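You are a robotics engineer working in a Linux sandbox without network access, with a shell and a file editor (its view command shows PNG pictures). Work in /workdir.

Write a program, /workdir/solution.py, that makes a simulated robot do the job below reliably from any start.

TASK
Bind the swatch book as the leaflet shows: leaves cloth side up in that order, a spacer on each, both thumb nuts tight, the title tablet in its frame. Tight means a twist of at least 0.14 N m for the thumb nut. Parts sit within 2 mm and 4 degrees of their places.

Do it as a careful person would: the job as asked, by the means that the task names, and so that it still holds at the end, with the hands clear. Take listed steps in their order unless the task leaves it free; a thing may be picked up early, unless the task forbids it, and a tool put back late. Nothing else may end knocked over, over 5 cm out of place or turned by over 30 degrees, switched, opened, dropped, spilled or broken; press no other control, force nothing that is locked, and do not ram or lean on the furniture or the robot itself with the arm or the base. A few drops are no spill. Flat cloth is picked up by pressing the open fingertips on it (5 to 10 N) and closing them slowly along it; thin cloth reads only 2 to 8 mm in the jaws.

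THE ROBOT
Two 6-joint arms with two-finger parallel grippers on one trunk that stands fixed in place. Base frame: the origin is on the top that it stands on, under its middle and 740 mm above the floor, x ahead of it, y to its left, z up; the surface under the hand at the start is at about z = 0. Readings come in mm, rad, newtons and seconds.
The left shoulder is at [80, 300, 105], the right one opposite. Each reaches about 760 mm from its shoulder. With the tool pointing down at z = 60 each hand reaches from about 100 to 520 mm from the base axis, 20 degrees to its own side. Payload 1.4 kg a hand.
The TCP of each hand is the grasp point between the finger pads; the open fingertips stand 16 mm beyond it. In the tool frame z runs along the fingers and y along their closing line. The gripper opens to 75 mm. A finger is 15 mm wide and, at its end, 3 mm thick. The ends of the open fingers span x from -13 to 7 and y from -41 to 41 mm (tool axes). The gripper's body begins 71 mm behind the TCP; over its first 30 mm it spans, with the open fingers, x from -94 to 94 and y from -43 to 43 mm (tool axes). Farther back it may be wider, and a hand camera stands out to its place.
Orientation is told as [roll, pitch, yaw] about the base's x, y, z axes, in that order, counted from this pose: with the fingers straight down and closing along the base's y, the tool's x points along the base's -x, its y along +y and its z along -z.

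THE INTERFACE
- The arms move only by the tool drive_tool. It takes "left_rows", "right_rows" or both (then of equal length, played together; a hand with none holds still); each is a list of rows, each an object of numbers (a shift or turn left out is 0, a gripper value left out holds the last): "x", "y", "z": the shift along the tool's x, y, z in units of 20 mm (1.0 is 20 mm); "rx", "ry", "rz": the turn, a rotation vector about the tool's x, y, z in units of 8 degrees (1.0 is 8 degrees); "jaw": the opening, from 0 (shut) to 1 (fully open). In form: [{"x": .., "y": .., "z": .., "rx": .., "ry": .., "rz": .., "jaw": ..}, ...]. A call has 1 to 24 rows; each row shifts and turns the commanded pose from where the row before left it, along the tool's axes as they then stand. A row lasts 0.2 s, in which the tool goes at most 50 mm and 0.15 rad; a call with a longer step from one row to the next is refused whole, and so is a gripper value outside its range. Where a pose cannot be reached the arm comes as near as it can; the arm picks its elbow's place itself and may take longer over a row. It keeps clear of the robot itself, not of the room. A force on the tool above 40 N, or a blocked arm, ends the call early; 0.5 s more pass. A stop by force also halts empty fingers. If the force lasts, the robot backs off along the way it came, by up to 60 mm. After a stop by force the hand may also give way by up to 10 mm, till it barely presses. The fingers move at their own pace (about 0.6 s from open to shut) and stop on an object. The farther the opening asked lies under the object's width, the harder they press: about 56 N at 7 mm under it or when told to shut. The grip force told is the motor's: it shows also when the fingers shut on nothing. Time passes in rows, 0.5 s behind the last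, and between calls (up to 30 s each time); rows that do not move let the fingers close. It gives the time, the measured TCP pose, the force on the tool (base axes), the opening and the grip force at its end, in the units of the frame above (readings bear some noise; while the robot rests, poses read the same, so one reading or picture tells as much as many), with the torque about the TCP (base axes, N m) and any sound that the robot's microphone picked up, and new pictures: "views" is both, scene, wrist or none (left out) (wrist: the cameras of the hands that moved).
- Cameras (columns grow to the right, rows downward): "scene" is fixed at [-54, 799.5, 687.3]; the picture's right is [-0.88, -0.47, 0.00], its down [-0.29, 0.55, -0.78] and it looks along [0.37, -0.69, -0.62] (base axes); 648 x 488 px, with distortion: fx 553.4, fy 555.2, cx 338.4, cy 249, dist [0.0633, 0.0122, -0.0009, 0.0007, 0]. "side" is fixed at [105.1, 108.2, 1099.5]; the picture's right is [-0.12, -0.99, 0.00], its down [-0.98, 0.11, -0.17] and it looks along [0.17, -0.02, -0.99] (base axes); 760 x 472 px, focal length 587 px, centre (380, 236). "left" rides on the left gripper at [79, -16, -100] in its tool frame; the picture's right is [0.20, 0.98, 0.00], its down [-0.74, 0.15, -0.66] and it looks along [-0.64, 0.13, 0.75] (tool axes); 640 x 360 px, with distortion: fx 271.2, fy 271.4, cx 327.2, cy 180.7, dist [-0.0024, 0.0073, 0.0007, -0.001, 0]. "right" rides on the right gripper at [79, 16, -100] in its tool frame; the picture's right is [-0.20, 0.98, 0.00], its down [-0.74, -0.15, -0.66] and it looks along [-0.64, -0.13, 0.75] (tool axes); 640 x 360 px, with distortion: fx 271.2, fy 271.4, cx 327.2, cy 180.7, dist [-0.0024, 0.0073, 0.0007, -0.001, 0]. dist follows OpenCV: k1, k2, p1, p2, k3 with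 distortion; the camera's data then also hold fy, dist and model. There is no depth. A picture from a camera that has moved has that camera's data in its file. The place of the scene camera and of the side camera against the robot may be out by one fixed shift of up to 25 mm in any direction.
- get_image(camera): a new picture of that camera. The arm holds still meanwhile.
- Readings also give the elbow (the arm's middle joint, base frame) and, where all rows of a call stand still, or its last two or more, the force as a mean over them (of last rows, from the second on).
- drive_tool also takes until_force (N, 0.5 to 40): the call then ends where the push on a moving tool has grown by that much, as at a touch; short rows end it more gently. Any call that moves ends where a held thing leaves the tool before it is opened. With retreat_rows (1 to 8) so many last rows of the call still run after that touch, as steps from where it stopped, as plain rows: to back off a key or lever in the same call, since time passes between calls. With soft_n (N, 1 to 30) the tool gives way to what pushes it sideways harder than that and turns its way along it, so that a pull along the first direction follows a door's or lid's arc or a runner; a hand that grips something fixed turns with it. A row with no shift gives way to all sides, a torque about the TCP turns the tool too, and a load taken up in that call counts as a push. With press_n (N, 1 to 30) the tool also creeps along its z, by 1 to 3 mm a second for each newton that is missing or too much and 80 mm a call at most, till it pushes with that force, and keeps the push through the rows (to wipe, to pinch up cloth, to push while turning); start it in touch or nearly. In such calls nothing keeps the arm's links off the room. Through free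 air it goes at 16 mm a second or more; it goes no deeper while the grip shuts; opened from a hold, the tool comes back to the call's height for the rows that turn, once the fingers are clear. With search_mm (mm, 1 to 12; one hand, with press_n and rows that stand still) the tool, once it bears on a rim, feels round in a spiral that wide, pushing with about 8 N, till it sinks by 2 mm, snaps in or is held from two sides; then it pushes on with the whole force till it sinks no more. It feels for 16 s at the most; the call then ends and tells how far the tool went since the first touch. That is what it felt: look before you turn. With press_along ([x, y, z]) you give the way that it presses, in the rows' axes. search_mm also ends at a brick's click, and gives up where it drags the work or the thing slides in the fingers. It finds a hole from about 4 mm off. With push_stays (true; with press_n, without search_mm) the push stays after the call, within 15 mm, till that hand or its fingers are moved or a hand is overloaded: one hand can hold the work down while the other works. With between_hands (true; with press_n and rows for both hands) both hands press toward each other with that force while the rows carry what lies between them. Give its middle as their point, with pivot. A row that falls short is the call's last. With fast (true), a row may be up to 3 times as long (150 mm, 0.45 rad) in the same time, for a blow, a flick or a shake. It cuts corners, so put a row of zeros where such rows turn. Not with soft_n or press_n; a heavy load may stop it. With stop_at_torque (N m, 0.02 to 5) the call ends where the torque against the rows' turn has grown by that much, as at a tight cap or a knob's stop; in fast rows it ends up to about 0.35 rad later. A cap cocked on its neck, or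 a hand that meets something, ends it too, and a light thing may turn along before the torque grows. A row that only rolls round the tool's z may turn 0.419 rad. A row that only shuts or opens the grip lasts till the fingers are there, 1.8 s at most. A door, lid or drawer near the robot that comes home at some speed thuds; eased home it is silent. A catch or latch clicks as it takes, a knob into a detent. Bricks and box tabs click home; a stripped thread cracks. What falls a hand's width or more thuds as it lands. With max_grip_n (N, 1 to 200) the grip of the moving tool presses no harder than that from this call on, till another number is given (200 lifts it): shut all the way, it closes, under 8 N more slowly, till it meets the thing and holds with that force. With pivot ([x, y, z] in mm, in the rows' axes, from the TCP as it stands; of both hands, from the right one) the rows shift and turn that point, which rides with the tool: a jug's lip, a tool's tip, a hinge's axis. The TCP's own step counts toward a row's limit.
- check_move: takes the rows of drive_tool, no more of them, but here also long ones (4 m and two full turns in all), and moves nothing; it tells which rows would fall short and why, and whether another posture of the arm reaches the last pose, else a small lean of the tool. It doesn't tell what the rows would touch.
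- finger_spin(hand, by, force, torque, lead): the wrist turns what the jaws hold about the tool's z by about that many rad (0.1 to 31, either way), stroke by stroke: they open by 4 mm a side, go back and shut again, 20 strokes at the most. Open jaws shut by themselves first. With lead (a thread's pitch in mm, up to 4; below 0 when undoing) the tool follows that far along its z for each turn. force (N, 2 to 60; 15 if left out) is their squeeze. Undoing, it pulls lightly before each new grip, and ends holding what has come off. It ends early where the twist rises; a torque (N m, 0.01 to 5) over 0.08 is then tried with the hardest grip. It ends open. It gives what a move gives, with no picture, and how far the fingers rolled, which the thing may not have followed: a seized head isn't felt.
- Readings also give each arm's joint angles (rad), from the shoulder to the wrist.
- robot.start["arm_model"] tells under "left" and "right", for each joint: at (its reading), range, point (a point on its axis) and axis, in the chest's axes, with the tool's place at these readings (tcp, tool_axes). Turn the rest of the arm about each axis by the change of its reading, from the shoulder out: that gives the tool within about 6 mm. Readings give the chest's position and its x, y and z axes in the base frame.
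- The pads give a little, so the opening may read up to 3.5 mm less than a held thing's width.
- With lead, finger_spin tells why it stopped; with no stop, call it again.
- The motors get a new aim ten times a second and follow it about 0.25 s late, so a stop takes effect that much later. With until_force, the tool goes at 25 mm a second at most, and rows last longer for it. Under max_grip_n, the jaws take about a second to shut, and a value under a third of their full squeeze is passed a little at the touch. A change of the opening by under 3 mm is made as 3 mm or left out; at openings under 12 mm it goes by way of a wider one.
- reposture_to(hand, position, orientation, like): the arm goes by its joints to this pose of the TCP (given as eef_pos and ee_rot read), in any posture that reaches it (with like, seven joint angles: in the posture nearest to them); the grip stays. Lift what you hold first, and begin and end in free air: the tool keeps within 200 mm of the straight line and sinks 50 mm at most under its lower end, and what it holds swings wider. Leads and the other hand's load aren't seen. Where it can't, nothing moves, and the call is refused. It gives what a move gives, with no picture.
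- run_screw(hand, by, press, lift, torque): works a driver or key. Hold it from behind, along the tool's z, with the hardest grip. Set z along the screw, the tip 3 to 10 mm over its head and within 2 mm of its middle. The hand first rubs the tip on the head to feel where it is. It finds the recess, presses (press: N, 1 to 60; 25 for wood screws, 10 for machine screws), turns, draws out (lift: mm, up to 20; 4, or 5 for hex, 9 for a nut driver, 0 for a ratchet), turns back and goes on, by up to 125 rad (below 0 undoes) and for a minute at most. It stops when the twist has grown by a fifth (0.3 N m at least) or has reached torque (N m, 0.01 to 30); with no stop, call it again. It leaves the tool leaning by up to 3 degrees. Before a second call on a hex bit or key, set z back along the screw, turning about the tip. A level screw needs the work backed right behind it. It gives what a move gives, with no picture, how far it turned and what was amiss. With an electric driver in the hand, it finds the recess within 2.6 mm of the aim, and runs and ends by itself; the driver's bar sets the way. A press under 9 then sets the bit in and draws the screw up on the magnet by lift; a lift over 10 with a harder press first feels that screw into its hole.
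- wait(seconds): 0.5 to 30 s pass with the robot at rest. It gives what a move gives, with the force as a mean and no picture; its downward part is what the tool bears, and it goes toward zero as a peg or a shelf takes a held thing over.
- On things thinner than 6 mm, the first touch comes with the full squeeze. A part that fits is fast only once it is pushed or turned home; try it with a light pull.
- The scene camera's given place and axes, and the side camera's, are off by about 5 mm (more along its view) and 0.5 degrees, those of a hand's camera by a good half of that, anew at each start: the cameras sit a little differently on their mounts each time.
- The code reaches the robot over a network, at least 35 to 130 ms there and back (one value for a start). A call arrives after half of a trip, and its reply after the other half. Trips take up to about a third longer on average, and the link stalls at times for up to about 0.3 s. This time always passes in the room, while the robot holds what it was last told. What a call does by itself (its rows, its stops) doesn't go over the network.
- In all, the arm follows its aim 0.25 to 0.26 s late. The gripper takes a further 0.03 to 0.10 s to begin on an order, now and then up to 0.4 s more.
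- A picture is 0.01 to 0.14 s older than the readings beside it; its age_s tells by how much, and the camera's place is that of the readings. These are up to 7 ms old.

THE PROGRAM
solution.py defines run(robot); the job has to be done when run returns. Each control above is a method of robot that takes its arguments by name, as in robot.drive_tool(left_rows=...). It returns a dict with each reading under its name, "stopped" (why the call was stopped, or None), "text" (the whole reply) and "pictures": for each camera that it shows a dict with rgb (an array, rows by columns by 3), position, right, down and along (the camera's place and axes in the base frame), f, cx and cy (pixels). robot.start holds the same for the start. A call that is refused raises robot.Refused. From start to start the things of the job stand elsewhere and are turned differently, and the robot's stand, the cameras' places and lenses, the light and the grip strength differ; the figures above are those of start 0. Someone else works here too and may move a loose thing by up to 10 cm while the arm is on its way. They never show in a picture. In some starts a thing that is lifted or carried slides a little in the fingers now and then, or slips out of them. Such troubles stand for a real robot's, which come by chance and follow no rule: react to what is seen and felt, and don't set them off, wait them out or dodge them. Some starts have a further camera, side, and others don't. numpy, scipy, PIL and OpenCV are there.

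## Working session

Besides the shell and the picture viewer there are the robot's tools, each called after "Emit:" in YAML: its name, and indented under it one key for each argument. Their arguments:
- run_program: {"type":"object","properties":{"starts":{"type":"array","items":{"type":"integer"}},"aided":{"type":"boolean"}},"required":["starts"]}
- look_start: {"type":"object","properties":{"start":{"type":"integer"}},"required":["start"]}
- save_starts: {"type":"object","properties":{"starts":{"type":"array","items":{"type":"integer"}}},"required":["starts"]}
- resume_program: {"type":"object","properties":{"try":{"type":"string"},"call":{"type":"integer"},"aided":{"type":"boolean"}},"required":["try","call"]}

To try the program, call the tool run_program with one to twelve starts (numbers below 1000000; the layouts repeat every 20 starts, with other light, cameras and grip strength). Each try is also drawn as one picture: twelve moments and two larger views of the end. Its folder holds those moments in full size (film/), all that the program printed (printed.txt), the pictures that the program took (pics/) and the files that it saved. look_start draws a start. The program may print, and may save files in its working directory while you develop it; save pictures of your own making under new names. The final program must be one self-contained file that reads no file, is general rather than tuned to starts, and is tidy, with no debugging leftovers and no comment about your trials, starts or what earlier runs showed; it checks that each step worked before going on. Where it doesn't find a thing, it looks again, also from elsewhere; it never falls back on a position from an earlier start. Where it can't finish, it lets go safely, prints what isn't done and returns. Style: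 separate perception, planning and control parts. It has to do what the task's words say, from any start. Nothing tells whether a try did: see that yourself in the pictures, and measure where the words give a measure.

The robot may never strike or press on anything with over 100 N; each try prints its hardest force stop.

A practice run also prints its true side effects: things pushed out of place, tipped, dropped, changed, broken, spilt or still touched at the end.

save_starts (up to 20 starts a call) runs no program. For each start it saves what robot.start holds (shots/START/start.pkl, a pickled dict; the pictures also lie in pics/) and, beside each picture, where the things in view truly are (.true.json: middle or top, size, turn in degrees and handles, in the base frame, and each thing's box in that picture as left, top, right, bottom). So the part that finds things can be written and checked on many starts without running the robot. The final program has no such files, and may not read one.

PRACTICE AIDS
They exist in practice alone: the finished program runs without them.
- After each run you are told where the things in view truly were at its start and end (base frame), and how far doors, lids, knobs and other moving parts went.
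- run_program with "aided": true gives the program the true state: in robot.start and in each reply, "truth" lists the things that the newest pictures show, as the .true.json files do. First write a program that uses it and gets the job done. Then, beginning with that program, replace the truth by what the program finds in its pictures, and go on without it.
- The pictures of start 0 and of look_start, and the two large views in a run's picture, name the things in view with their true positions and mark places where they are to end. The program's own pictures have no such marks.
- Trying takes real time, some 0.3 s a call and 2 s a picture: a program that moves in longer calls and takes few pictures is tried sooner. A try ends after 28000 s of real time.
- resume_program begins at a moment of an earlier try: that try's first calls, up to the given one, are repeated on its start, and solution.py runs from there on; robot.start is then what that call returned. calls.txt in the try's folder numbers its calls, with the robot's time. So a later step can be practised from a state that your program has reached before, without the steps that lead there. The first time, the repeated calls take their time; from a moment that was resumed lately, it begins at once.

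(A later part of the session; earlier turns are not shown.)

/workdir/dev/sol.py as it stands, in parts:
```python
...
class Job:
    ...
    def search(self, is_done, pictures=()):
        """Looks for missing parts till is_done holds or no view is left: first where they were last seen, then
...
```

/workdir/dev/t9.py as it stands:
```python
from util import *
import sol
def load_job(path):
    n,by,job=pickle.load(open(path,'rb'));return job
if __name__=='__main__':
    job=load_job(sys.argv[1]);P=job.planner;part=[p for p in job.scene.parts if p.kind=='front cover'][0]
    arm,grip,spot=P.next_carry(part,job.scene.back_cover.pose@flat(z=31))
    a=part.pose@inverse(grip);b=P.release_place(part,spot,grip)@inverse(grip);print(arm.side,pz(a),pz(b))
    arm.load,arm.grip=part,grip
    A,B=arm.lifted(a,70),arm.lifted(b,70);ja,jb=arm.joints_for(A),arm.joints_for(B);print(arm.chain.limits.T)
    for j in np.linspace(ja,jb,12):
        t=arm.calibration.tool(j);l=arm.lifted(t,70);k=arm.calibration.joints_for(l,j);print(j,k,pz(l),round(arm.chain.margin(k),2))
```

```bash
cd /workdir/dev; python t9.py ../runs/022_start3/state_0432.pkl
```

```text
left [ 365.6 -167.8   27.5  180.   -30.     0.8] [ 249.9  101.4   22.5 -180.   -30.   -99.2]
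[[-2.58 -1.54  0.03 -1.54  0.03 -2.06]
 [ 3.02  2.06  3.05  1.54  3.11  2.06]]
[ 1.2   1.03  0.61  1.35  2.06 -1.98] [ 1.2   1.03  0.61  1.35  2.06 -1.98] [ 365.6 -167.8   90.4  180.   -30.     0.8] 0.08
[ 1.12  0.93  0.76  1.31  1.97 -1.64] [ 1.12  0.95  0.66  1.39  1.97 -1.64] [ 379.6 -121.8  105.6  169.6  -23.    26.3] 0.15
[ 1.05  0.82  0.91  1.27  1.88 -1.29] [ 1.05  0.88  0.63  1.5   1.88 -1.29] [382.2 -76.5 131.1 164.6 -13.5  49.5] 0.04
[ 0.98  0.72  1.06  1.24  1.79 -0.95] [ 0.98  0.82  0.6   1.6   1.79 -0.95] [374.4 -35.1 154.7 164.6  -3.9  71.7] -0.06
[ 0.9   0.61  1.21  1.2   1.7  -0.6 ] [ 0.9   0.72  0.66  1.64  1.7  -0.6 ] [358.6  -0.3 171.8 168.7   4.   94.3] -0.11
[ 0.83  0.51  1.37  1.16  1.61 -0.25] [ 0.83  0.59  0.84  1.61  1.61 -0.25] [337.9  26.8 179.1 175.8   8.5 117.9] -0.07
[0.75 0.4  1.52 1.12 1.52 0.09] [0.75 0.44 1.06 1.54 1.52 0.09] [ 315.6   46.5  179.2 -175.8    8.6  142.2] -0.0
[0.68 0.29 1.67 1.09 1.43 0.44] [0.68 0.3  1.3  1.45 1.43 0.44] [ 294.9   60.1  172.2 -168.6    4.2  166. ] 0.09
[0.6  0.19 1.82 1.05 1.34 0.78] [0.6  0.17 1.57 1.32 1.34 0.78] [ 277.8   70.   155.1 -164.4   -3.7 -171.2] 0.22
[0.53 0.08 1.97 1.01 1.25 1.13] [0.53 0.06 1.84 1.17 1.25 1.13] [ 265.1   78.8  131.3 -164.4  -13.4 -148.8] 0.36
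[ 0.46 -0.02  2.12  0.97  1.16  1.47] [ 0.46 -0.04  2.08  1.03  1.16  1.47] [ 256.4   88.8  105.6 -169.4  -23.  -125.3] 0.51
[ 0.38 -0.13  2.28  0.94  1.07  1.82] [ 0.38 -0.13  2.28  0.94  1.07  1.82] [249.9 101.4  90.4 180.  -30.  -99.2] 0.24
```

```bash
cd /workdir && f() { sed 's/innov\(.*\) t[0-9]\.[0-9]/\1/; s/dgrip/dg/; s/  */ /g' | cut -c1-170; }; s=12; n=$(grep -n "come off" runs/022_start$s/log.txt | head -1 | cut -d: -f1); sed -n "$((n-24)),$((n+12))p" runs/022_start$s/log.txt | f; echo; for s in 9 14; do grep -B3 -A7 "STOPPED" runs/022_start$s/log.txt | grep -v "^  look" | f; done; echo "#### 11"; grep -B3 "nut has slid" runs/022_start11/log.txt | f
```

```text
 look 722 l [245. 5. 89.] [ 0.7 0.5 -1.2 0.1 -0.4 0.3] n1223 0.89 F [-1.2, 2.5, -1.2]
 look 724 l [242. -9. 88.] [ 0.4 -0.1 -0.4 0.3 -0.3 0.1] n427 0.79 F [-1.2, 2.9, -1.6]
 FOUND nut [232. -1.6 6. -0. -0. 0. ] ([(1.0), (0.92)], 3, (0.96), 0) ERR [-0.3 0.2 -0. ] yaw -3.4/120.0 tilt 0.0/0
 find_parts 3 t0.5 missing [] hints []
724 == pick left nut t 1100.4 [232. -1.6 6. -0. -0. 0. ] tool [ 232. -1.6 26.5 -180. 0. -180. ]
 look 729 l [231. -2. 68.] [-1.2 -0.1 -0.8 0.3 -0.2 -0.2] n753 0.86 F [0.1, -0.2, 1.1]
 measure nut 0.82 [231.9 -1.4 6. 0. -0. -0. ] d [-0.1 0.2 0. 0. -0. -0. ] ERR [-0.4 0.4 -0. ] yaw -3.4/120.0 tilt 0.0/0
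 look 731 l [232. -2. 41.] [ 0. 0.2 -0.2 0. -0.1 0. ] n648 0.89 F [0.0, 0.2, 1.1]
 measure nut 0.77 [231.6 -1.4 6. 0. -0. -0. ] d [-0.3 -0. -0. 0. -0. -0. ] ERR [-0.7 0.5 -0. ] yaw -3.4/120.0 tilt 0.0/0
 jaws 733 21.0 31.7
 look 735 l [231. -0. 41.] [-0. -0.1 0. -0.1 -0. 0.1] n568 0.90 F [2.5, -3.8, -2.0]
 load 0.76 [231.7 -0.1 21.2 0.3 0.3 0.1] dg [ 0. -0. 0. 0. -0. 0.] slide 0.7 ERR [-0.5 -0.3 -0.8] yaw -3.4/120.0 tilt 0.4/0
735 == screw left nut t 1115.6 [333.3 76.6 42.3 0. 0. -36.6] 
 look 738 l [331. 76. 92.] [-1.1 -0.8 0.3 0.1 -0.3 -0.1] n995 0.69 F [-1.6, 1.3, -1.5]
 load 0.76 [332.2 75.7 72.4 0.1 -0.8 -36.5] dg [ 0. -0. -0. 0. 0. 0.] slide 0.8 ERR [-0.7 -0.5 -0.6] yaw -40.0/84.0 tilt 0.8/1
 look 741 l [332. 76. 74.] [-0.4 0.3 -0. 0.1 -0.1 0.2] n1020 0.69 F [-1.3, -0.3, 0.3]
 load 0.52 [333. 75.9 54.2 0.2 -0.4 -36.4] dg [ 0. 0. -0. -0. -0. 0.] slide 0.6 ERR [ 0.2 -0.5 -0.8] yaw -39.8/84.0 tilt 0.4/0
 home_in 747 tries 6 [-1.22 0.65 0.16 0.18 -0.06 -0.25]
 look 749 l [332. 78. 68.] [ 0.1 0.8 -0.2 0.1 0. 0.1] n1158 0.65 F [2.0, -1.3, 2.3]
 load 0.48 [333. 78.1 48.6 0.2 -0.1 -36.6] dg [ 0. 0. -0. 0. 0. -0.] slide 0.1 ERR [-0.7 -0.3 -1.4] yaw -40.0/84.0 tilt 0.2/0
 IS_IN True [-1.1 1.1 -1.4 0.2 -0.1 0. ]
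 roll 750 2.17 0.06->-1.99 True [336.1 72.6 68.7] F [2.0, -3.4, 1.9] T 0.05
 twist 0.027
 jaws 758 5.0 21.2
Trying again: the nut has come off its post.
760 #### next nut t 1155.3 cpu 100
 look 763 l [330. 88. 94.] [-1. 0.3 0.8 -0.1 -0.4 0. ] n976 0.66 F [-0.6, 1.4, -0.2]
 look 765 l [342. 87. 91.] [ 0.6 0.7 -0.2 0. -0.2 0.1] n943 0.73 F [-2.9, 2.3, -0.3]
 look 767 l [346. 75. 88.] [ 0.4 0.6 0.1 0.1 -0.1 0.2] n505 0.83 F [-0.6, 1.2, -0.9]
 FOUND nut [331.4 94.8 47.3 0.2 51.6 -90. ] ([(0.72), (0.4)], 3, (0.85), 52) ERR [-25.6 -4. 2.7] yaw -93.4/74.0 tilt 51.6/175
 find_parts 3 t2.9 missing [] hints []
767 == pick left nut t 1168.3 [331.4 94.8 47.3 0.2 51.6 -90. ] tool [331.4 87.6 64.3 180. 0. 89.7]
 look 771 l [330. 87. 106.] [-0.4 -1. -0. 0.1 -0.1 -0.1] n598 0.83 F [-0.4, -0.4, 0.1]
 measure nut 0.00 [331.4 94.8 47.3 0.2 51.6 -90. ] d [0. 0. 0. 0. 0. 0.] ERR [-25.6 -4. 2.7] yaw -93.4/74.0 tilt 51.6/175
Trying again: the nut is not where it was.
771 #### next nut t 1174.9 cpu 106
 look 775 l [327. 101. 91.] [-1.2 0.1 0.5 -0.1 -0.5 0. ] n956 0.68 F [1.1, -1.8, -0.5]

 measure red leaf 0.96 [ 358.6 -262.8 14. -0. -0. 0.2] d [-0. -0. 0. -0. -0. -0.] ERR [-0.5 -0.3 -0.2] yaw 0.1/0.0 tilt 0.0/0
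 jaws 52 53.1 36.0
 STOPPED 53 drive_tool stopped in row 4 (right hand): the held thing left the tool; the commanded pose is now the measured one
Trying again: the red leaf slipped out of the fingers.
54 #### next red leaf t 91.6 cpu 21
 FOUND red leaf [ 359.2 -262.4 14. 0. 0. -0. ] ([(0.88), (0.83)], 3, (0.85), 0) ERR [-1.9 0.9 -0.2] yaw -0.1/0.0 tilt 0.0/0
 find_parts 3 t0.8 missing [] hints []
--
 load 0.92 [259.9 89.2 16.6 -1. 0.7 -99.1] dg [-0.4 -0.3 0.5 0.3 -0.2 -0.3] ERR [3.1 0.5 0.5] yaw -99.2/-99.0 tilt 1.2/1
504 == thread left front cover t 727.9 [336.1 99.4 37.3 0. -0. -89.7] 
 STOPPED 505 drive_tool stopped in row 4 (left hand): the held thing left the tool; the commanded pose is now the measured one
Trying again: the front cover slipped out of the fingers.
505 #### next front cover t 730.1 cpu 69
 FOUND front cover [260.9 91. 6. -0. -0. -99.5] ([(0.88), (0.83)], 3, (0.85), 0) ERR [ 3.6 0.4 -0.4] yaw -99.6/-99.0 tilt 0.0/0
 find_parts 3 t0.0 missing [] hints []
 load 0.73 [347.4 285.6 30.6 -0.1 0.1 -2.4] dg [-0.3 0.4 0.2 0. -0.1 0.6] ERR [-0.4 0.2 1.2] yaw -0.6/0.0 tilt 0.2/0
399 == thread left purple leaf t 612.5 [319.6 37.3 31.9 -0. -0. -91.7] 
 STOPPED 401 drive_tool stopped in row 6 (left hand): the held thing left the tool; the commanded pose is now the measured one
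Trying again: the purple leaf slipped out of the fingers.
401 #### next purple leaf t 616.4 cpu 74
 FOUND purple leaf [350.6 223.4 14. 0. 0. -22.8] ([(0.8), (0.7)], 2, (0.75), 0) ERR [-0. 0.2 -0.2] yaw -21.1/-21.0 tilt 0.0/0
 find_parts 3 t0.7 missing [] hints []
#### 11
727 == screw left nut t 1092.0 [329.2 23.1 42.3 0. 0. -46.7] 
 look 730 l [328. 21. 93.] [-0.9 -1.1 0.2 0. -0.1 -0.3] n923 0.76 F [-7.5, 7.9, -4.3]
 load 0.68 [328.5 20.4 74.1 0.1 -0.6 -46.7] dg [-0. 0. 0. -0. -0. 0.] slide 5.3 ERR [ 0.3 -0.5 5.1] yaw -46.0/67.0 tilt 0.6/1
Trying again: the nut has slid in the fingers.
--
760 == screw left nut t 1145.1 [329.2 23.1 42.3 0. 0. -46.9] 
 look 763 l [326. 23. 89.] [-0.7 -0.8 -0. 0.1 -0. -0.2] n931 0.71 F [-6.2, 5.0, -3.7]
 load 0.68 [325.4 23.3 70.2 0. -0.2 -47. ] dg [-0. 0. 0. 0. 0. -0.] slide 9.0 ERR [ 0.3 -0.7 8.2] yaw -46.3/-64.0 tilt 0.2/1
Trying again: the nut has slid in the fingers.
```

```bash
cd /workdir && f() { sed 's/innov\(.*\) t[0-9]\.[0-9]/\1/; s/dgrip/dg/; s/  */ /g' | cut -c1-170; }; s=11; n=$(grep -n "did not go in" runs/022_start$s/log.txt | head -1 | cut -d: -f1); grep "==" runs/022_start11/log.txt | grep tablet | head -5 | f; sed -n "$((n-4)),$((n+26))p" runs/022_start$s/log.txt | f; echo '### 14'; n=$(grep -n "does not reach" runs/022_start14/log.txt | head -1 | cut -d: -f1);  grep "==" runs/022_start14/log.txt | grep tablet | tail -2 | f; sed -n "$((n-6)),$((n+1))p" runs/022_start14/log.txt | f; echo '### 12 nut';  grep -n "nut" runs/022_start12/log.txt | grep "==\|FOUND" | head -9 | f; echo; grep -h "FOUND nut" runs/022_start*/log.txt | awk '{print}' | sed 's/.*\] (/(/' | f | sort | awk '{printf "%s; ", $0}' | sed 's/yaw [^ ]* //g; s/[()]//g'
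```

```text
882 == pick left tablet t 1346.2 [455.9 67.2 14. 0. 0. -90.9] tool [ 455.9 67.6 33.8 -180. 15. 89.1]
895 == seat left tablet t 1361.5 [327.8 -54.4 41.5 0. 0. -90.7] 
960 == pick left tablet t 1467.2 [340.5 -70. 69.1 2.6 -3.5 -90.6] tool [339.6 -68.5 88.9 177.3 18.5 88.7]
973 == pick right tablet t 1550.4 [344.4 -69.4 43.5 12. -0.3 89.8] tool [348.1 -69.8 61. 167.5 15. -93.4]
986 == put_down right tablet t 1565.0 [224. 0.2 6. 0. 0. -50.7] 
 look 958 l [327. -55. 62.] [-0.9 0.2 -0.5 0.3 0.3 -0.1] n296 0.83 F [1.1, -2.1, 9.9]
 load 1.00 [325.8 -54.7 45.6 -0.8 0. -90.5] dg [-0.1 -0. -0.1 -0.1 -0.2 0. ] ERR [-0.4 1.3 1.1] yaw -89.8/-90.0 tilt 0.8/2
 measure front cover 0.76 [329.7 45.8 37.1 -0.2 0.1 -90.4] d [ 0.1 -0.2 0.2 0. 0. -0. ] ERR [ 0.5 -0.2 -0.4] yaw -89.8/-90.0 tilt 0.2/0
 IS_IN False [-0.1 -3.2 1.4 -0.6 -0. -0.1]
Trying again: the tablet did not go in.
While clearing the left hand: there is no free spot for the tablet.
960 #### next tablet t 1467.2 cpu 207
960 == pick left tablet t 1467.2 [340.5 -70. 69.1 2.6 -3.5 -90.6] tool [339.6 -68.5 88.9 177.3 18.5 88.7]
 look 965 l [340. -66. 172.] [ 0. 0.8 -0.7 0.4 0. -0. ] n215 0.72 F [-1.1, 2.1, -1.9]
 load 0.20 [340.8 -67.1 154.8 5.3 -4. -90.7] dg [-0. 0. -0. 0. -0. -0.] ERR [ -4.6 2.2 111.2] yaw -90.0/-90.0 tilt 6.7/13
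 measure tablet 0.22 [340.8 -67.1 154.8 5.3 -4. -90.7] d [0. 0. 0. 0. 0. 0.] ERR [ -4.6 2.2 111.2] yaw -90.0/-90.0 tilt 6.7/13
Trying again: the tablet is not where it was.
While clearing the left hand: there is no free spot for the tablet.
965 #### next tablet t 1502.0 cpu 304
 look 969 r [267. -63. 152.] [-2.8 0.3 -0.3 -0.2 -0.4 0.2] n877 0.86 F [-1.6, -0.3, -1.4]
 look 971 r [ 299. -116. 148.] [-1.3 0.5 -0.1 -0.3 -0.4 0. ] n690 0.80 F [3.1, 5.1, 2.9]
 look 973 r [ 359. -131. 151.] [ 0.4 -0.1 0.9 -0. -0.3 -0.1] n517 0.55 F [-7.0, -3.2, -3.3]
 FOUND tablet [344.4 -69.4 43.5 12. -0.3 89.8] ([(0.69), (0.55)], 3, (0.86), 12) ERR [-0.2 -0.2 -0.1] yaw 90.5/-90.0 tilt 12.0/13
 find_parts 3 t0.6 missing [] hints []
973 == pick right tablet t 1550.4 [344.4 -69.4 43.5 12. -0.3 89.8] tool [348.1 -69.8 61. 167.5 15. -93.4]
 look 977 r [350. -70. 101.] [ 1.6 -0.7 -0.6 0.1 -0.3 -0.2] n364 0.80 F [4.9, 2.0, 0.7]
 measure tablet 0.71 [344.2 -68.9 42.6 11.8 -0.1 89.7] d [-1.4 1.6 0.3 0. -0. -0. ] ERR [-0.4 0.2 -0.9] yaw 90.3/-90.0 tilt 11.8/13
 look 980 r [348. -70. 74.] [ 0.3 -0.2 0.5 0.1 -0.3 -0.2] n429 0.72 F [0.7, 1.1, 0.6]
 measure tablet 0.73 [343.7 -68.6 42.5 11.7 -0.1 89.8] d [-0.5 0.6 0.1 0. -0. 0.2] ERR [-0.9 0.6 -1.1] yaw 90.4/-90.0 tilt 11.7/13
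 jaws 984 21.1 31.0
 look 986 r [347. -68. 78.] [ 0.6 -0.1 0.4 0.1 -0.2 -0.1] n441 0.74 F [-0.7, 0.6, -1.2]
 load 0.60 [343.5 -69.5 60.6 11.8 -0.5 90.1] dg [ 0.6 -0.1 -0.4 0.1 -0.6 -0.4] ERR [-1.1 -0.3 0.1] yaw 90.7/-89.0 tilt 11.8/12
986 == put_down right tablet t 1565.0 [224. 0.2 6. 0. 0. -50.7] 
 look 991 r [224. -2. 45.] [-0.3 -0.3 -0.5 -0.4 0.7 -0.2] n1172 0.87 F [0.0, 1.3, 0.2]
 load 0.98 [223.3 -1. 27.3 -0.2 0.2 -51.2] dg [ 0.1 0.1 -0.1 0.1 0.1 -0. ] ERR [-0.6 -0.2 0.8] yaw -50.5/129.0 tilt 0.3/1
 look 997 r [224. -2. 58.] [ 0.1 0.2 -0.2 -0. 0.2 -0.2] n1224 0.85 F [0.2, -1.1, -0.5]
### 14
1150 == pick left tablet t 1757.0 [316.6 -66.5 50.2 0.8 -0.5 -91.7] tool [316.3 -66.3 68.8 179.2 0.5 88.3]
1150 == pick left tablet t 1757.0 [316.6 -66.5 50.2 0.8 -0.5 -91.7] tool [316.3 -66.3 68.8 179.2 0.5 88.3]
 home_in 1147 tries 6 [-1.16 -0.14 0.23 -0.06 -0.43 -0.1 ]
 look 1149 l [312. -57. 63.] [ 1. 0.1 -0.2 0.1 -0.3 0. ] n311 0.79 F [1.1, -2.8, 0.6]
 load 1.00 [311.8 -56.6 45.4 -0.2 1.6 -91.6] dg [ 0.1 -0.1 -0.4 -0.1 -0.6 -0.1] ERR [0.6 0.6 0.9] yaw -89.9/-90.0 tilt 1.6/1
 measure front cover 0.77 [318.6 36.7 38.2 -0.3 0.5 -91.9] d [-0. 0.2 0.1 -0. -0. -0.2] ERR [0.4 0.1 0.3] yaw -90.2/-91.0 tilt 0.6/0
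 IS_IN False [-7.3 -3.7 0.8 0. 1. 0.3]
Trying again: the tablet did not go in.
While clearing the left hand: the left arm does not reach [317. -67. 88.].
1150 #### next tablet t 1757.0 cpu 144
### 12 nut
29: FOUND nut [442.6 -16.1 15.3 179.9 89.4 -90.9] ([(0.94), (0.78)], 3, (0.67), 91) ERR [-0.4 -0.9 2.2] yaw -94.3/-152.0 tilt 90.6/0
34: FOUND nut [199.1 120.3 11.7 178.9 86.3 1.1] ([(0.55), (0.53), (0.46)], 4, (0.77), 94) ERR [-0.8 0. 0.2] yaw -2.3/-93.0 tilt 93.7/90
350:531 == pick left nut t 782.2 [199.1 120.3 11.7 178.9 86.3 1.1] tool [183.2 119.7 22.1 180. -38. 2.2]
358:541 == put_down left nut t 794.1 [250.3 1.4 7.9 0. 17.7 -86.5] 
368: FOUND nut [ 448. -5.1 9.5 -1.9 48. -149.9] ([(0.75), (0.72), (0.68)], 4, (0.74), 48) ERR [0.6 0.3 1.2] yaw -153.4/-152.0 tilt 48.0/0
369: FOUND nut [250.9 0.7 6.2 -0. -0. 0. ] ([(1.0), (0.85)], 3, (0.94), 0) ERR [-0.3 0.4 0.2] yaw -3.4/75.0 tilt 0.0/0
371:567 == pick left nut t 843.7 [250.9 0.7 6.2 -0. -0. 0. ] tool [ 250.9 0.7 26.7 -180. 0. -180. ]
379:580 == screw left nut t 863.7 [330.6 124.5 42.3 0. 0. -29.9] 
428:681 == pick left nut t 1026.7 [ 448. -5.1 9.5 -1.9 48. -149.9] tool [441.9 -9. 27.8 180. -15. 32.6]

[0.55, 0.53, 0.46], 4, 0.77, 94 ERR [-0.8 0. 0.2] tilt 93.7/90; [0.6, 0.48], 3, 0.67, 53 ERR [-26.1 -6.2 3.8] tilt 52.9/175; [0.6, 0.52], 3, 0.88, 52 ERR [-28.8 -12.6 2.4] tilt 51.5/175; [0.64, 0.48], 3, 0.76, 90 ERR [-25.9 -4. 4.7] tilt 90.1/175; [0.64, 0.6], 3, 0.9, 55 ERR [ 76.3 -67.2 14.2] tilt 54.6/0; [0.71, 0.7], 3, 0.58, 0 ERR [ 1.9 -12. -32.4] tilt 0.0/175; [0.72, 0.4], 3, 0.85, 52 ERR [-25.6 -4. 2.7] tilt 51.6/175; [0.75, 0.72, 0.68], 4, 0.74, 48 ERR [0.6 0.3 1.2] tilt 48.0/0; [0.77, 0.71], 2, 0.9, 51 ERR [-0.6 -0.7 1.1] tilt 51.4/0; [0.78, 0.7], 3, 0.81, 0 ERR [ 0.2 -0.3 0.4] tilt 0.0/0; [0.79, 0.77], 3, 0.72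, 51 ERR [2. 0.3 1.2] tilt 51.3/0; [0.81, 0.76], 2, 0.94, 52 ERR [ 71.3 -63.3 14.2] tilt 52.3/0; [0.81, 0.79], 3, 0.87, 0 ERR [ 0.2 0.5 -0.1] tilt 0.0/0; [0.88, 0.76], 3, 0.89, 0 ERR [ 0.3 2.1 -0.2] tilt 0.0/0; [0.88, 0.85, 0.83], 4, 0.9, 0 ERR [-0.1 -0.2 0.2] tilt 0.0/0; [0.91, 0.89], 3, 0.71, 86 ERR [ 1.9 -1.9 3. ] tilt 86.1/0; [0.92, 0.9], 3, 0.89, 0 ERR [-0. -1.3 0.6] tilt 0.0/0; [0.94, 0.78], 3, 0.67, 91 ERR [-0.4 -0.9 2.2] tilt 90.6/0; [0.94, 0.9, 0.82], 4, 0.78, 0 ERR [ 0.5 -0.3 0.1] tilt 0.0/0; [0.94, 0.91], 3, 0.94, 0 ERR [-0.1 0.8 -0.1] tilt 0.0/0; [0.95, 0.85], 3, 0.96, 0 ERR [-0.1 0.1 0.3] tilt 0.0/0; [0.95, 0.91, 0.84], 4, 0.88, 0 ERR [ 0.5 -0.1 -0.9] tilt 0.0/4; [0.96, 0.93], 3, 0.99, 0 ERR [ 0.2 -0.4 -0. ] tilt 0.0/0; [0.97, 0.83], 3, 0.97, 0 ERR [-0.2 -0.3 -0.1] tilt 0.0/0; [0.97, 0.87], 3, 0.94, 0 ERR [-0.2 -0.3 0.3] tilt 0.0/0; [0.98, 0.85], 3, 0.98, 0 ERR [-0.1 -0. 0.3] tilt 0.0/0; [0.98, 0.91], 3, 0.96, 0 ERR [ 0.6 0.9 -0.3] tilt 0.0/0; [0.98, 0.97], 3, 0.94, 0 ERR [-0.2 0.2 -0. ] tilt 0.0/0; [0.99, 0.87, 0.78], 4, 0.91, 0 ERR [ 0. -0.5 -0.2] tilt 0.0/0; [0.99, 0.96], 3, 0.98, 56 ERR [ 0.4 -1. -3. ] tilt 55.9/180; [1.0, 0.8], 3, 0.95, 0 ERR [ 0.1 1.4 -0.3] tilt 0.0/0; [1.0, 0.85], 3, 0.94, 0 ERR [-0.3 0.4 0.2] tilt 0.0/0; [1.0, 0.87], 2, 0.98, 0 ERR [ 0.2 -0.3 -0.3] tilt 0.0/0; [1.0, 0.88], 3, 0.96, 0 ERR [0.1 0.1 0.1] tilt 0.0/0; [1.0, 0.88], 3, 0.99, 0 ERR [3.5 1. 0.3] tilt 0.0/0; [1.0, 0.89], 3, 0.97, 0 ERR [ 0.3 1.1 -0.2] tilt 0.0/0; [1.0, 0.91], 3, 0.97, 0 ERR [ 0.1 -0. 0.3] tilt 0.0/0; [1.0, 0.91], 3, 0.98, 0 ERR [ 0.2 0.3 -0.3] tilt 0.0/0; [1.0, 0.91], 3, 0.99, 0 ERR [0.1 0.2 0.2] tilt 0.0/0; [1.0, 0.92], 3, 0.93, 0 ERR [-0. -0.2 -0.1] tilt 0.0/0; [1.0, 0.92], 3, 0.94, 0 ERR [-0.1 0. 0.3] tilt 0.0/0; [1.0, 0.92], 3, 0.96, 0 ERR [-0.3 0.2 -0. ]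 tilt 0.0/0; [1.0, 0.94], 3, 0.92, 0 ERR [0.1 0.1 0.5] tilt 0.0/0; [1.0, 0.97], 3, 0.95, 0 ERR [-0.5 -0.6 -0.2] tilt 0.0/0; [1.0, 1.0], 3, 0.96, 0 ERR [0.2 0.2 0.4] tilt 0.0/0; [1.0, 1.0], 3, 1.04, 0 ERR [ 0.1 -0.3 0.1] tilt 0.0/0; 
```

```bash
cd /workdir && cat > dev/t10.py <<'EOF'
import re,glob,collections
import numpy as np
np.set_printoptions(suppress=True,linewidth=200,precision=1)
C=collections.Counter();N=[]
for f in sorted(glob.glob('/workdir/runs/02[12]_start*/log.txt')):
    L=open(f).read().split('\n');on=None
    for i,l in enumerate(L):
        if '==' in l: on=l.split()[2];k=0
        if 'IS_IN' in l and on in('thread','screw'):
            k+=1;C[on,k,'True' in l]+=1
            v=[float(x) for x in re.search(r'\[(.*?)\]',l).group(1).split()]
            if on=='screw':
                e=re.search(r'ERR \[(.*?)\]',L[i-1]);t0=re.search(r'\[(.*?)\]',L[i-2]).group(1).split();t1=re.search(r'\[(.*?)\]',L[i+1]).group(1).split()
                print(f.split('_start')[1][:2],l.split()[1],v[:3],'ERR',e and e.group(1),'moved',np.array(t1[:3],float)-np.array(t0,float) if 'roll' in L[i+1] else '')
            elif 'False' in l: print('thread',f.split('_start')[1][:2],v)
print(C)
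EOF
python dev/t10.py
```

```text
1/ True [1.1, -0.0, -1.6] ERR  0.3 -0.2 -0.7 moved [ 2.1  0.3 -0.4]
1/ True [1.1, -0.2, -4.1] ERR  0.1 -0.3 -2.2 moved [-0.9  0.8  0.3]
thread 10 [-1.0, 0.6, -0.5, 0.4, -0.0, 0.5]
thread 10 [-0.8, -1.1, -0.6, -0.3, 0.1, 0.0]
thread 10 [-1.8, 0.1, -0.7, 0.2, -0.0, -0.1]
thread 10 [-0.5, 0.0, -0.7, -0.3, -0.1, -0.1]
thread 10 [-3.4, -0.3, -0.2, -0.0, -0.7, -0.3]
10 True [0.0, -0.5, -2.7] ERR -0.7 -0.2 -0.7 moved [1.  0.4 0. ]
10 True [1.2, -0.5, -3.4] ERR -0.9 -0.9 -2.4 moved [-0.7  0.5 -0.1]
thread 11 [-2.1, 0.2, 0.4, 0.1, 0.1, 0.1]
thread 11 [-1.8, -0.8, 0.5, -0.3, -0.2, 0.1]
11 True [0.7, 1.0, -1.2] ERR -1.4  0.5  0.7 moved [ 4.3 -1.2 -0.3]
11 True [0.5, -0.6, -2.0] ERR -0.1  0.4  0.  moved [-0.5 -0.7 -0.3]
thread 12 [0.1, 0.8, -2.4, 0.2, -0.0, -0.1]
thread 12 [-0.5, 0.0, -1.1, 0.3, -0.1, 0.1]
thread 12 [-0.7, 0.7, -0.9, 0.0, 0.3, -0.1]
12 True [0.3, -1.3, -2.4] ERR  0.3 -1.  -0.5 moved [-1.6  0.6 -0.7]
12 True [-1.1, 1.1, -1.4] ERR -0.7 -0.3 -1.4 moved [ 4.1 -5.4  0.7]
thread 14 [-1.6, 0.5, -0.1, 0.5, -0.1, -0.1]
thread 14 [-1.5, -1.0, -0.6, 0.0, -0.2, 0.0]
thread 14 [-1.0, 0.7, -0.6, 0.3, 0.3, -0.1]
thread 14 [-1.0, 0.4, -0.6, 0.1, -0.0, -0.1]
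14 True [1.1, -0.5, -2.6] ERR  1.  -0.3 -0.6 moved [-0.4  1.6 -0.7]
14 False [2.2, -0.5, -0.6] ERR  0.6 -0.3 -0.6 moved 
14 True [0.2, 0.2, -1.9] ERR 0.5 0.5 0.1 moved [-0.6  1.3  0.2]
2/ True [-0.1, 0.1, -2.5] ERR -0.4 -0.5 -0.5 moved [ 0.5 -1.  -0.2]
2/ True [0.6, -0.3, -1.9] ERR -0.1  0.2 -0.9 moved [2.5 0.8 0.1]
thread 26 [0.2, -1.7, 0.0, 0.1, -0.2, -0.2]
26 True [-0.4, 0.2, -1.7] ERR 0.4 0.3 0.2 moved [ 2.9  0.4 -1.1]
26 False [1.5, -1.3, -1.0] ERR -0.5  0.1 -1.1 moved 
26 True [-0.5, 0.4, -2.3] ERR -0.6  0.5 -0.3 moved [ 0.4  0.9 -0.1]
thread 5/ [-0.9, -0.8, -1.5, -0.4, 0.3, 0.2]
thread 5/ [-0.5, 0.6, -0.8, 0.0, -0.0, -0.2]
thread 5/ [0.5, 0.9, -2.5, 0.3, -0.3, 0.0]
5/ True [0.3, -0.5, -2.7] ERR -0.3  0.2 -1.7 moved [ 3.5  1.3 -0.6]
5/ False [-0.0, 2.5, -0.5] ERR -0.2 -0.2 -0.6 moved 
5/ True [0.4, -0.2, -1.5] ERR -0.4  0.3 -0.5 moved [ 3.5  0.7 -0.9]
58 True [1.5, -0.4, -2.8] ERR  0.8 -0.2 -0.8 moved [-1.9  2.  -0.3]
58 True [0.9, -0.2, -3.0] ERR  0.5  0.2 -3.  moved [-0.6  1.3 -1.3]
thread 7/ [-1.5, -0.6, -0.6, 0.1, 0.3, -0.0]
thread 7/ [-2.0, -0.0, -1.0, 0.1, -0.1, 0.2]
7/ True [-0.3, -0.5, -1.8] ERR -0.2 -0.1  0.2 moved [ 2.1  0.8 -1.4]
7/ True [0.1, -1.2, -1.8] ERR -0.2 -0.8  0.2 moved [ 1.4  0.3 -0.5]
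9/ True [0.3, 0.1, -1.5] ERR  4.9 -0.3  0.4 moved [-3.2  1.4 -1.1]
9/ True [0.3, -0.3, -1.3] ERR  3.8 -0.5 -0.4 moved [-2.5  1.9 -0.3]
Counter({('thread', 1, True): 138, ('screw', 1, True): 19, ('thread', 1, False): 13, ('thread', 2, False): 7, ('thread', 3, True): 7, ('thread', 2, True): 6, ('screw', 1, False): 3, ('screw', 2, True): 3})
```

```bash
cd /workdir && wc -l src/*.py && cat src/0_geometry.py src/1_shapes.py
```

```text
  111 src/0_geometry.py
  194 src/1_shapes.py
  254 src/2_edges.py
  127 src/3a_scene.py
  261 src/3b_finder.py
  106 src/4_kinematics.py
  222 src/5_planner.py
  176 src/6_arm.py
  227 src/7_handling.py
  141 src/8_job.py
 1819 total
"""Binds the swatch book: leaves and spacers in the leaflet's order, front cover, thumb nuts, title tablet.

Perception fits edge models of the parts to the pictures of the hand cameras; every fit also tells where the
camera truly is, which calibrates the arms. Planning chooses grips, views and hand-over spots. Control moves
the arms and checks each step. Lengths are in mm and angles in rad; poses are 4 x 4 matrices.
"""
import copy
import functools
import itertools

import cv2
import numpy as np
from scipy.ndimage import gaussian_filter1d
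from scipy.spatial import ConvexHull
from scipy.spatial.transform import Rotation


class Trouble(Exception):
    """A step did not work."""


class Lost(Trouble):
    """A part is not where it was thought to be."""

    def __init__(self, part, why):
        super().__init__(f"the {part.name} {why}")
        part.lose()


# ======================================================================================================
# Geometry
# ======================================================================================================

DEG = np.pi / 180
UP = np.array([0.0, 0.0, 1.0])
FINGERS_DOWN = np.diag([-1.0, 1.0, -1.0])


def pose(rotation=np.eye(3), position=(0, 0, 0)):
    matrix = np.eye(4)
    matrix[:3, :3], matrix[:3, 3] = rotation, position
    return matrix


def turn(vector):
    return cv2.Rodrigues(np.array(vector, float))[0]


def turn_vector(rotation):
    return Rotation.from_matrix(rotation).as_rotvec()


def flat(x=0.0, y=0.0, z=0.0, yaw=0.0):
    """The pose of something that lies level."""
    return pose(turn(UP * yaw), (x, y, z))


def tool_pose(position, yaw, lean=0.0):
    """Fingers down, the camera looking along yaw; lean swings the fingertips that way."""
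    return pose(turn(UP * yaw) @ turn([0, -lean, 0]) @ FINGERS_DOWN, position)


def inverse(frame):
    return pose(frame[:3, :3].T, -frame[:3, :3].T @ frame[:3, 3])


def carry(frame, points):
    return np.asarray(points, float) @ frame[:3, :3].T + frame[:3, 3]


def shifted(frame, shift):
    return pose(frame[:3, :3], frame[:3, 3] + shift)


def nudged(frame, twist):
    """The frame shifted by twist[:3] and turned about its own origin by twist[3:], both in outer axes."""
    return pose(turn(twist[3:]) @ frame[:3, :3], frame[:3, 3] + twist[:3])


def twist_between(start, end):
    return np.r_[end[:3, 3] - start[:3, 3], turn_vector(end[:3, :3] @ start[:3, :3].T)]


def heading(frame):
    return np.arctan2(frame[1, 0], frame[0, 0])


def tool_yaw(tool):
    return np.arctan2(-tool[0, 1], tool[1, 1])


def tilt(frame):
    return np.arccos(np.clip(frame[2, 2], -1, 1))


def wrapped(angle):
    return (angle + np.pi) % (2 * np.pi) - np.pi


def length(vectors):
    return np.linalg.norm(vectors, axis=-1)


def unit(vectors):
    return vectors / np.maximum(length(vectors), 1e-9)[..., None]


def spread(frame, shifts, degrees):
    """The covariance, in outer axes, of a twist with these deviations along the frame's own axes."""
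    axes = np.kron(np.eye(2), frame[:3, :3])
    return axes @ np.diag(np.r_[shifts, np.multiply(degrees, DEG)] ** 2) @ axes.T


# ======================================================================================================
# Perception: what the things look like
# ======================================================================================================

# Typical RGB values of upward faces; only their ratios are used.
COLOURS = {
    "table": (113, 114, 107), "board": (120, 102, 73), "block": (88, 66, 42), "card": (205, 196, 161),
    "lining": (178, 159, 118), "spacer": (114, 108, 94), "cover": (38, 34, 26), "spine": (49, 47, 43),
    "brass": (98, 68, 14), "hole": (28, 23, 16), "finger": (24, 22, 20), "paper": (200, 194, 176),
    "red": (104, 43, 39), "yellow": (167, 129, 48), "green": (54, 78, 48), "blue": (75, 93, 131),
    "purple": (97, 66, 101),
}
CLOTHS = ("red", "yellow", "green", "blue", "purple")

BOARD_TOP = 6.0
RISER_TOP = 14.0
BOARD_X, BOARD_Y = (-393.0, 507.0), (-124.9, 204.9)  # in the book's frame
POSTS = (-24.0, 24.0)  # along the book, whose origin lies midway between them
BACK_COVER_TOP, POST_TOP = 4.3, 44.0  # over the back cover's underside
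FRAME_MIDDLE = 100.7
FRAME_FLOOR, FRAME_RIM = 4.2, 7.2  # over the front cover's underside
NUT_HEAD = 9.3  # the height of its middle
FINGERTIP = 16.0  # beyond the TCP
FULL_OPENING = 75.0


def ring(x, y, z, radius, count=16):
    angles = np.arange(count) * 2 * np.pi / count
    return np.c_[x + radius * np.cos(angles), y + radius * np.sin(angles), np.full(count, z)]


def closed(points):
    return np.stack([points, np.roll(points, -1, axis=0)], axis=1)


class Solid:
    """A convex piece of one colour. It hides what is behind it and, if sharp, offers its edges."""

    def __init__(self, corners, colour, sharp=True):
        self.corners, self.colour, self.sharp = np.array(corners, float), colour, sharp
        self.planes = np.unique(ConvexHull(self.corners).equations.round(6), axis=0)
        on_plane = np.abs(self.corners @ self.planes[:, :3].T + self.planes[:, 3]) < 1e-3
        pairs = [pair for pair in itertools.combinations(range(len(self.corners)), 2)
                 if (on_plane[pair[0]] & on_plane[pair[1]]).sum() == 2]
        self.segments = self.corners[np.array(pairs)]

    def edges(self, eye):
        return self.segments

    def skeleton(self):
        """Points along the edges, at most 8 mm apart."""
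        points = [np.linspace(start, end, int(length(end - start) / 8) + 2) for start, end in self.segments]
        return np.unique(np.vstack(points).round(3), axis=0)


class Cylinder(Solid):
    def __init__(self, x, radius, heights, colour):
        self.middle, self.radius, self.heights = np.array([x, 0.0, 0.0]), radius, heights
        self.rims = [ring(x, 0, z, radius, max(24, int(5 * radius))) for z in heights]
        super().__init__(np.vstack([ring(x, 0, z, radius, 24) for z in heights]), colour)

    def edges(self, eye):
        towards = (eye - self.middle)[:2]
        aside = np.arccos(min(1.0, self.radius / length(towards)))
        angles = np.arctan2(towards[1], towards[0]) + np.array([aside, -aside])
        flanks = [[self.middle + (self.radius * np.cos(a), self.radius * np.sin(a), z) for z in self.heights]
                  for a in angles]
        return np.vstack([flanks] + [closed(rim) for rim in self.rims])

    def skeleton(self):
        count = int((self.heights[1] - self.heights[0]) / 8) + 2
        return np.vstack([ring(self.middle[0], 0, z, self.radius, 12) for z in np.linspace(*self.heights, count)])


def box(xs, ys, zs, colour, sharp=True):
    """A half width may stand for ys."""
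    ys = (-ys, ys) if np.isscalar(ys) else ys
    return Solid(list(itertools.product(xs, ys, zs)), colour, sharp)


def holes(top):
    return [Cylinder(x, 3.45, (top - 0.1, top + 0.02), "hole") for x in POSTS]


def board_shape():
    shape = [box(BOARD_X, BOARD_Y, (0, BOARD_TOP), "board")]
    shape += [box(xs, ys, (BOARD_TOP, 9.5), "block")
              for xs in ((-23, 17.2), (97.1, 137)) for ys in ((28.7, 40.6), (-40.6, -28.7))]
    return shape + [box(xs, 20, (BOARD_TOP, 9.5), "block") for xs in ((-50.6, -38.7), (156.8, 168.6))]


def back_cover_shape():
    return [box((-37.9, 155.9), 27.85, (0, 4.3), "cover"), box((-34.2, 152.3), 25.15, (4.3, 4.4), "lining"),
            *[Cylinder(x, 2.9, (4.3, POST_TOP - 1), "brass") for x in POSTS]]


def leaf_shape(cloth):
    return [box((-38, 152), 27, (0, 2.5), "card"), box((53.3, 150.6), 25.5, (2.5, 5.5), cloth), *holes(2.5)]


def spacer_shape():
    return [box((-38, 38), 26.9, (0, 3), "spacer"), *holes(3)]


def front_cover_shape():
    bars = [((-34.6, 34.6), (11.6, 13.6)), ((-34.6, 34.6), (-13.6, -11.6)), ((-34.6, -32.6), 11.6),
            ((32.6, 34.6), 11.6)]
    return [box((-37.9, 38.5), 27.85, (0, 4.2), "spine"), box((38.5, 155.9), 27.85, (0, 4.2), "cover"),
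            box((-35.6, 35.6), 14, (4.2, 5), "brass"), *holes(5),
            *[box(np.add(xs, FRAME_MIDDLE), ys, (FRAME_FLOOR, FRAME_RIM), "brass") for xs, ys in bars]]


def tablet_shape():
    return [box((-32, 32), 11, (0, 5), "card")]


def nut_shape():
    return [Cylinder(0, radius, heights, "brass") for radius, heights in ((6.4, (0, 5.6)), (11, (5.6, 12.4)), (9, (12.4, 14)))]


def leaflet_shape():
    """The origin lies at the middle of its foot; x points into the sheet, and z up along it."""
    return [box((0, 4), 210, (0, 297), "paper")]


# Sections of the finger on the tool's +y side with the jaws shut, from its tip up: z, then the x of its back
# and the y of its pad and of its outside. Its front, which faces the camera, lies at x = 6.9.
FINGER_SECTIONS = ((16.0, -5.2, -0.1, 2.7), (-10.4, -28.1, 0.7, 7.45), (-45.3, -59.4, 3.3, 21.85))


def hand_shape(opening):
    shape = [box((-20, 12), 42, (-90, -63), "finger", sharp=False)]
    for side in (1, -1):
        sections = [(np.array([(6.9, pad, z), (6.9, outside, z), (back, pad, z), (back, pad + 2.8, z)])
                     + (0, opening / 2, 0)) * (1, side, 1) for z, back, pad, outside in FINGER_SECTIONS]
        shape += [Solid(np.vstack(sections[k:k + 2]), "finger") for k in (0, 1)]
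        shape.append(box((-60, 7), side * (opening / 2 + np.array([3, 24])), (-72, -45.3), "finger", sharp=False))
    return shape


class Body:
    """A rigid thing. slack holds how far it may be from its pose: mm along, and degrees about, its own axes."""

    def __init__(self, name, shape, place, slack=None):
        self.name, self.shape, self.pose, self.slack = name, shape, place, slack
        self.held = False
        self.skeleton = np.vstack([solid.skeleton() for solid in shape])
        self.size = np.ptp(self.skeleton, axis=0).max()
        self.middle = (self.skeleton.min(axis=0) + self.skeleton.max(axis=0)) / 2

    @property
    def position(self):
        return self.pose[:3, 3]

    @property
    def centre(self):
        return carry(self.pose, self.middle)

    def points(self):
        return carry(self.pose, self.skeleton)

    def distance(self, points):
        """A lower bound of each point's distance from the body; negative inside."""
        local = carry(inverse(self.pose), points)
        return np.min([(local @ solid.planes[:, :3].T + solid.planes[:, 3]).max(axis=-1) for solid in self.shape], axis=0)

    def at(self, place):
        """A copy at another place."""
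        other = copy.copy(self)
        other.pose = place
        return other


class Part(Body):
    """A loose part. Its origin lies on its underside: between its holes, or else at its middle."""

    RESTING = ((1.0, 1.0, 0.15), (0.15, 0.15, 0.5))
    #        kind: how wide it is across the fingers, and how much it adds to the pile at the posts
    SIZES = {"leaf": (54, 2.4), "spacer": (54, 3.0), "front cover": (56, 5.0), "tablet": (22, 0), "nut": (22, 0)}

    def __init__(self, kind, cloth=None):
        shapes = {"leaf": lambda: leaf_shape(cloth), "spacer": spacer_shape, "front cover": front_cover_shape,
                  "tablet": tablet_shape, "nut": nut_shape}
        super().__init__(f"{cloth} leaf" if cloth else kind, shapes[kind](), np.eye(4), self.RESTING)
        self.kind = kind
        self.width, self.thickness = self.SIZES[kind]
        self.found = self.fitted = False
        self.gone = False  # it went missing from its pose, and has not been looked for yet
        self.support = self.slide = 0.0  # of its latest measurement

    def lose(self):
        self.found, self.gone = False, True
```

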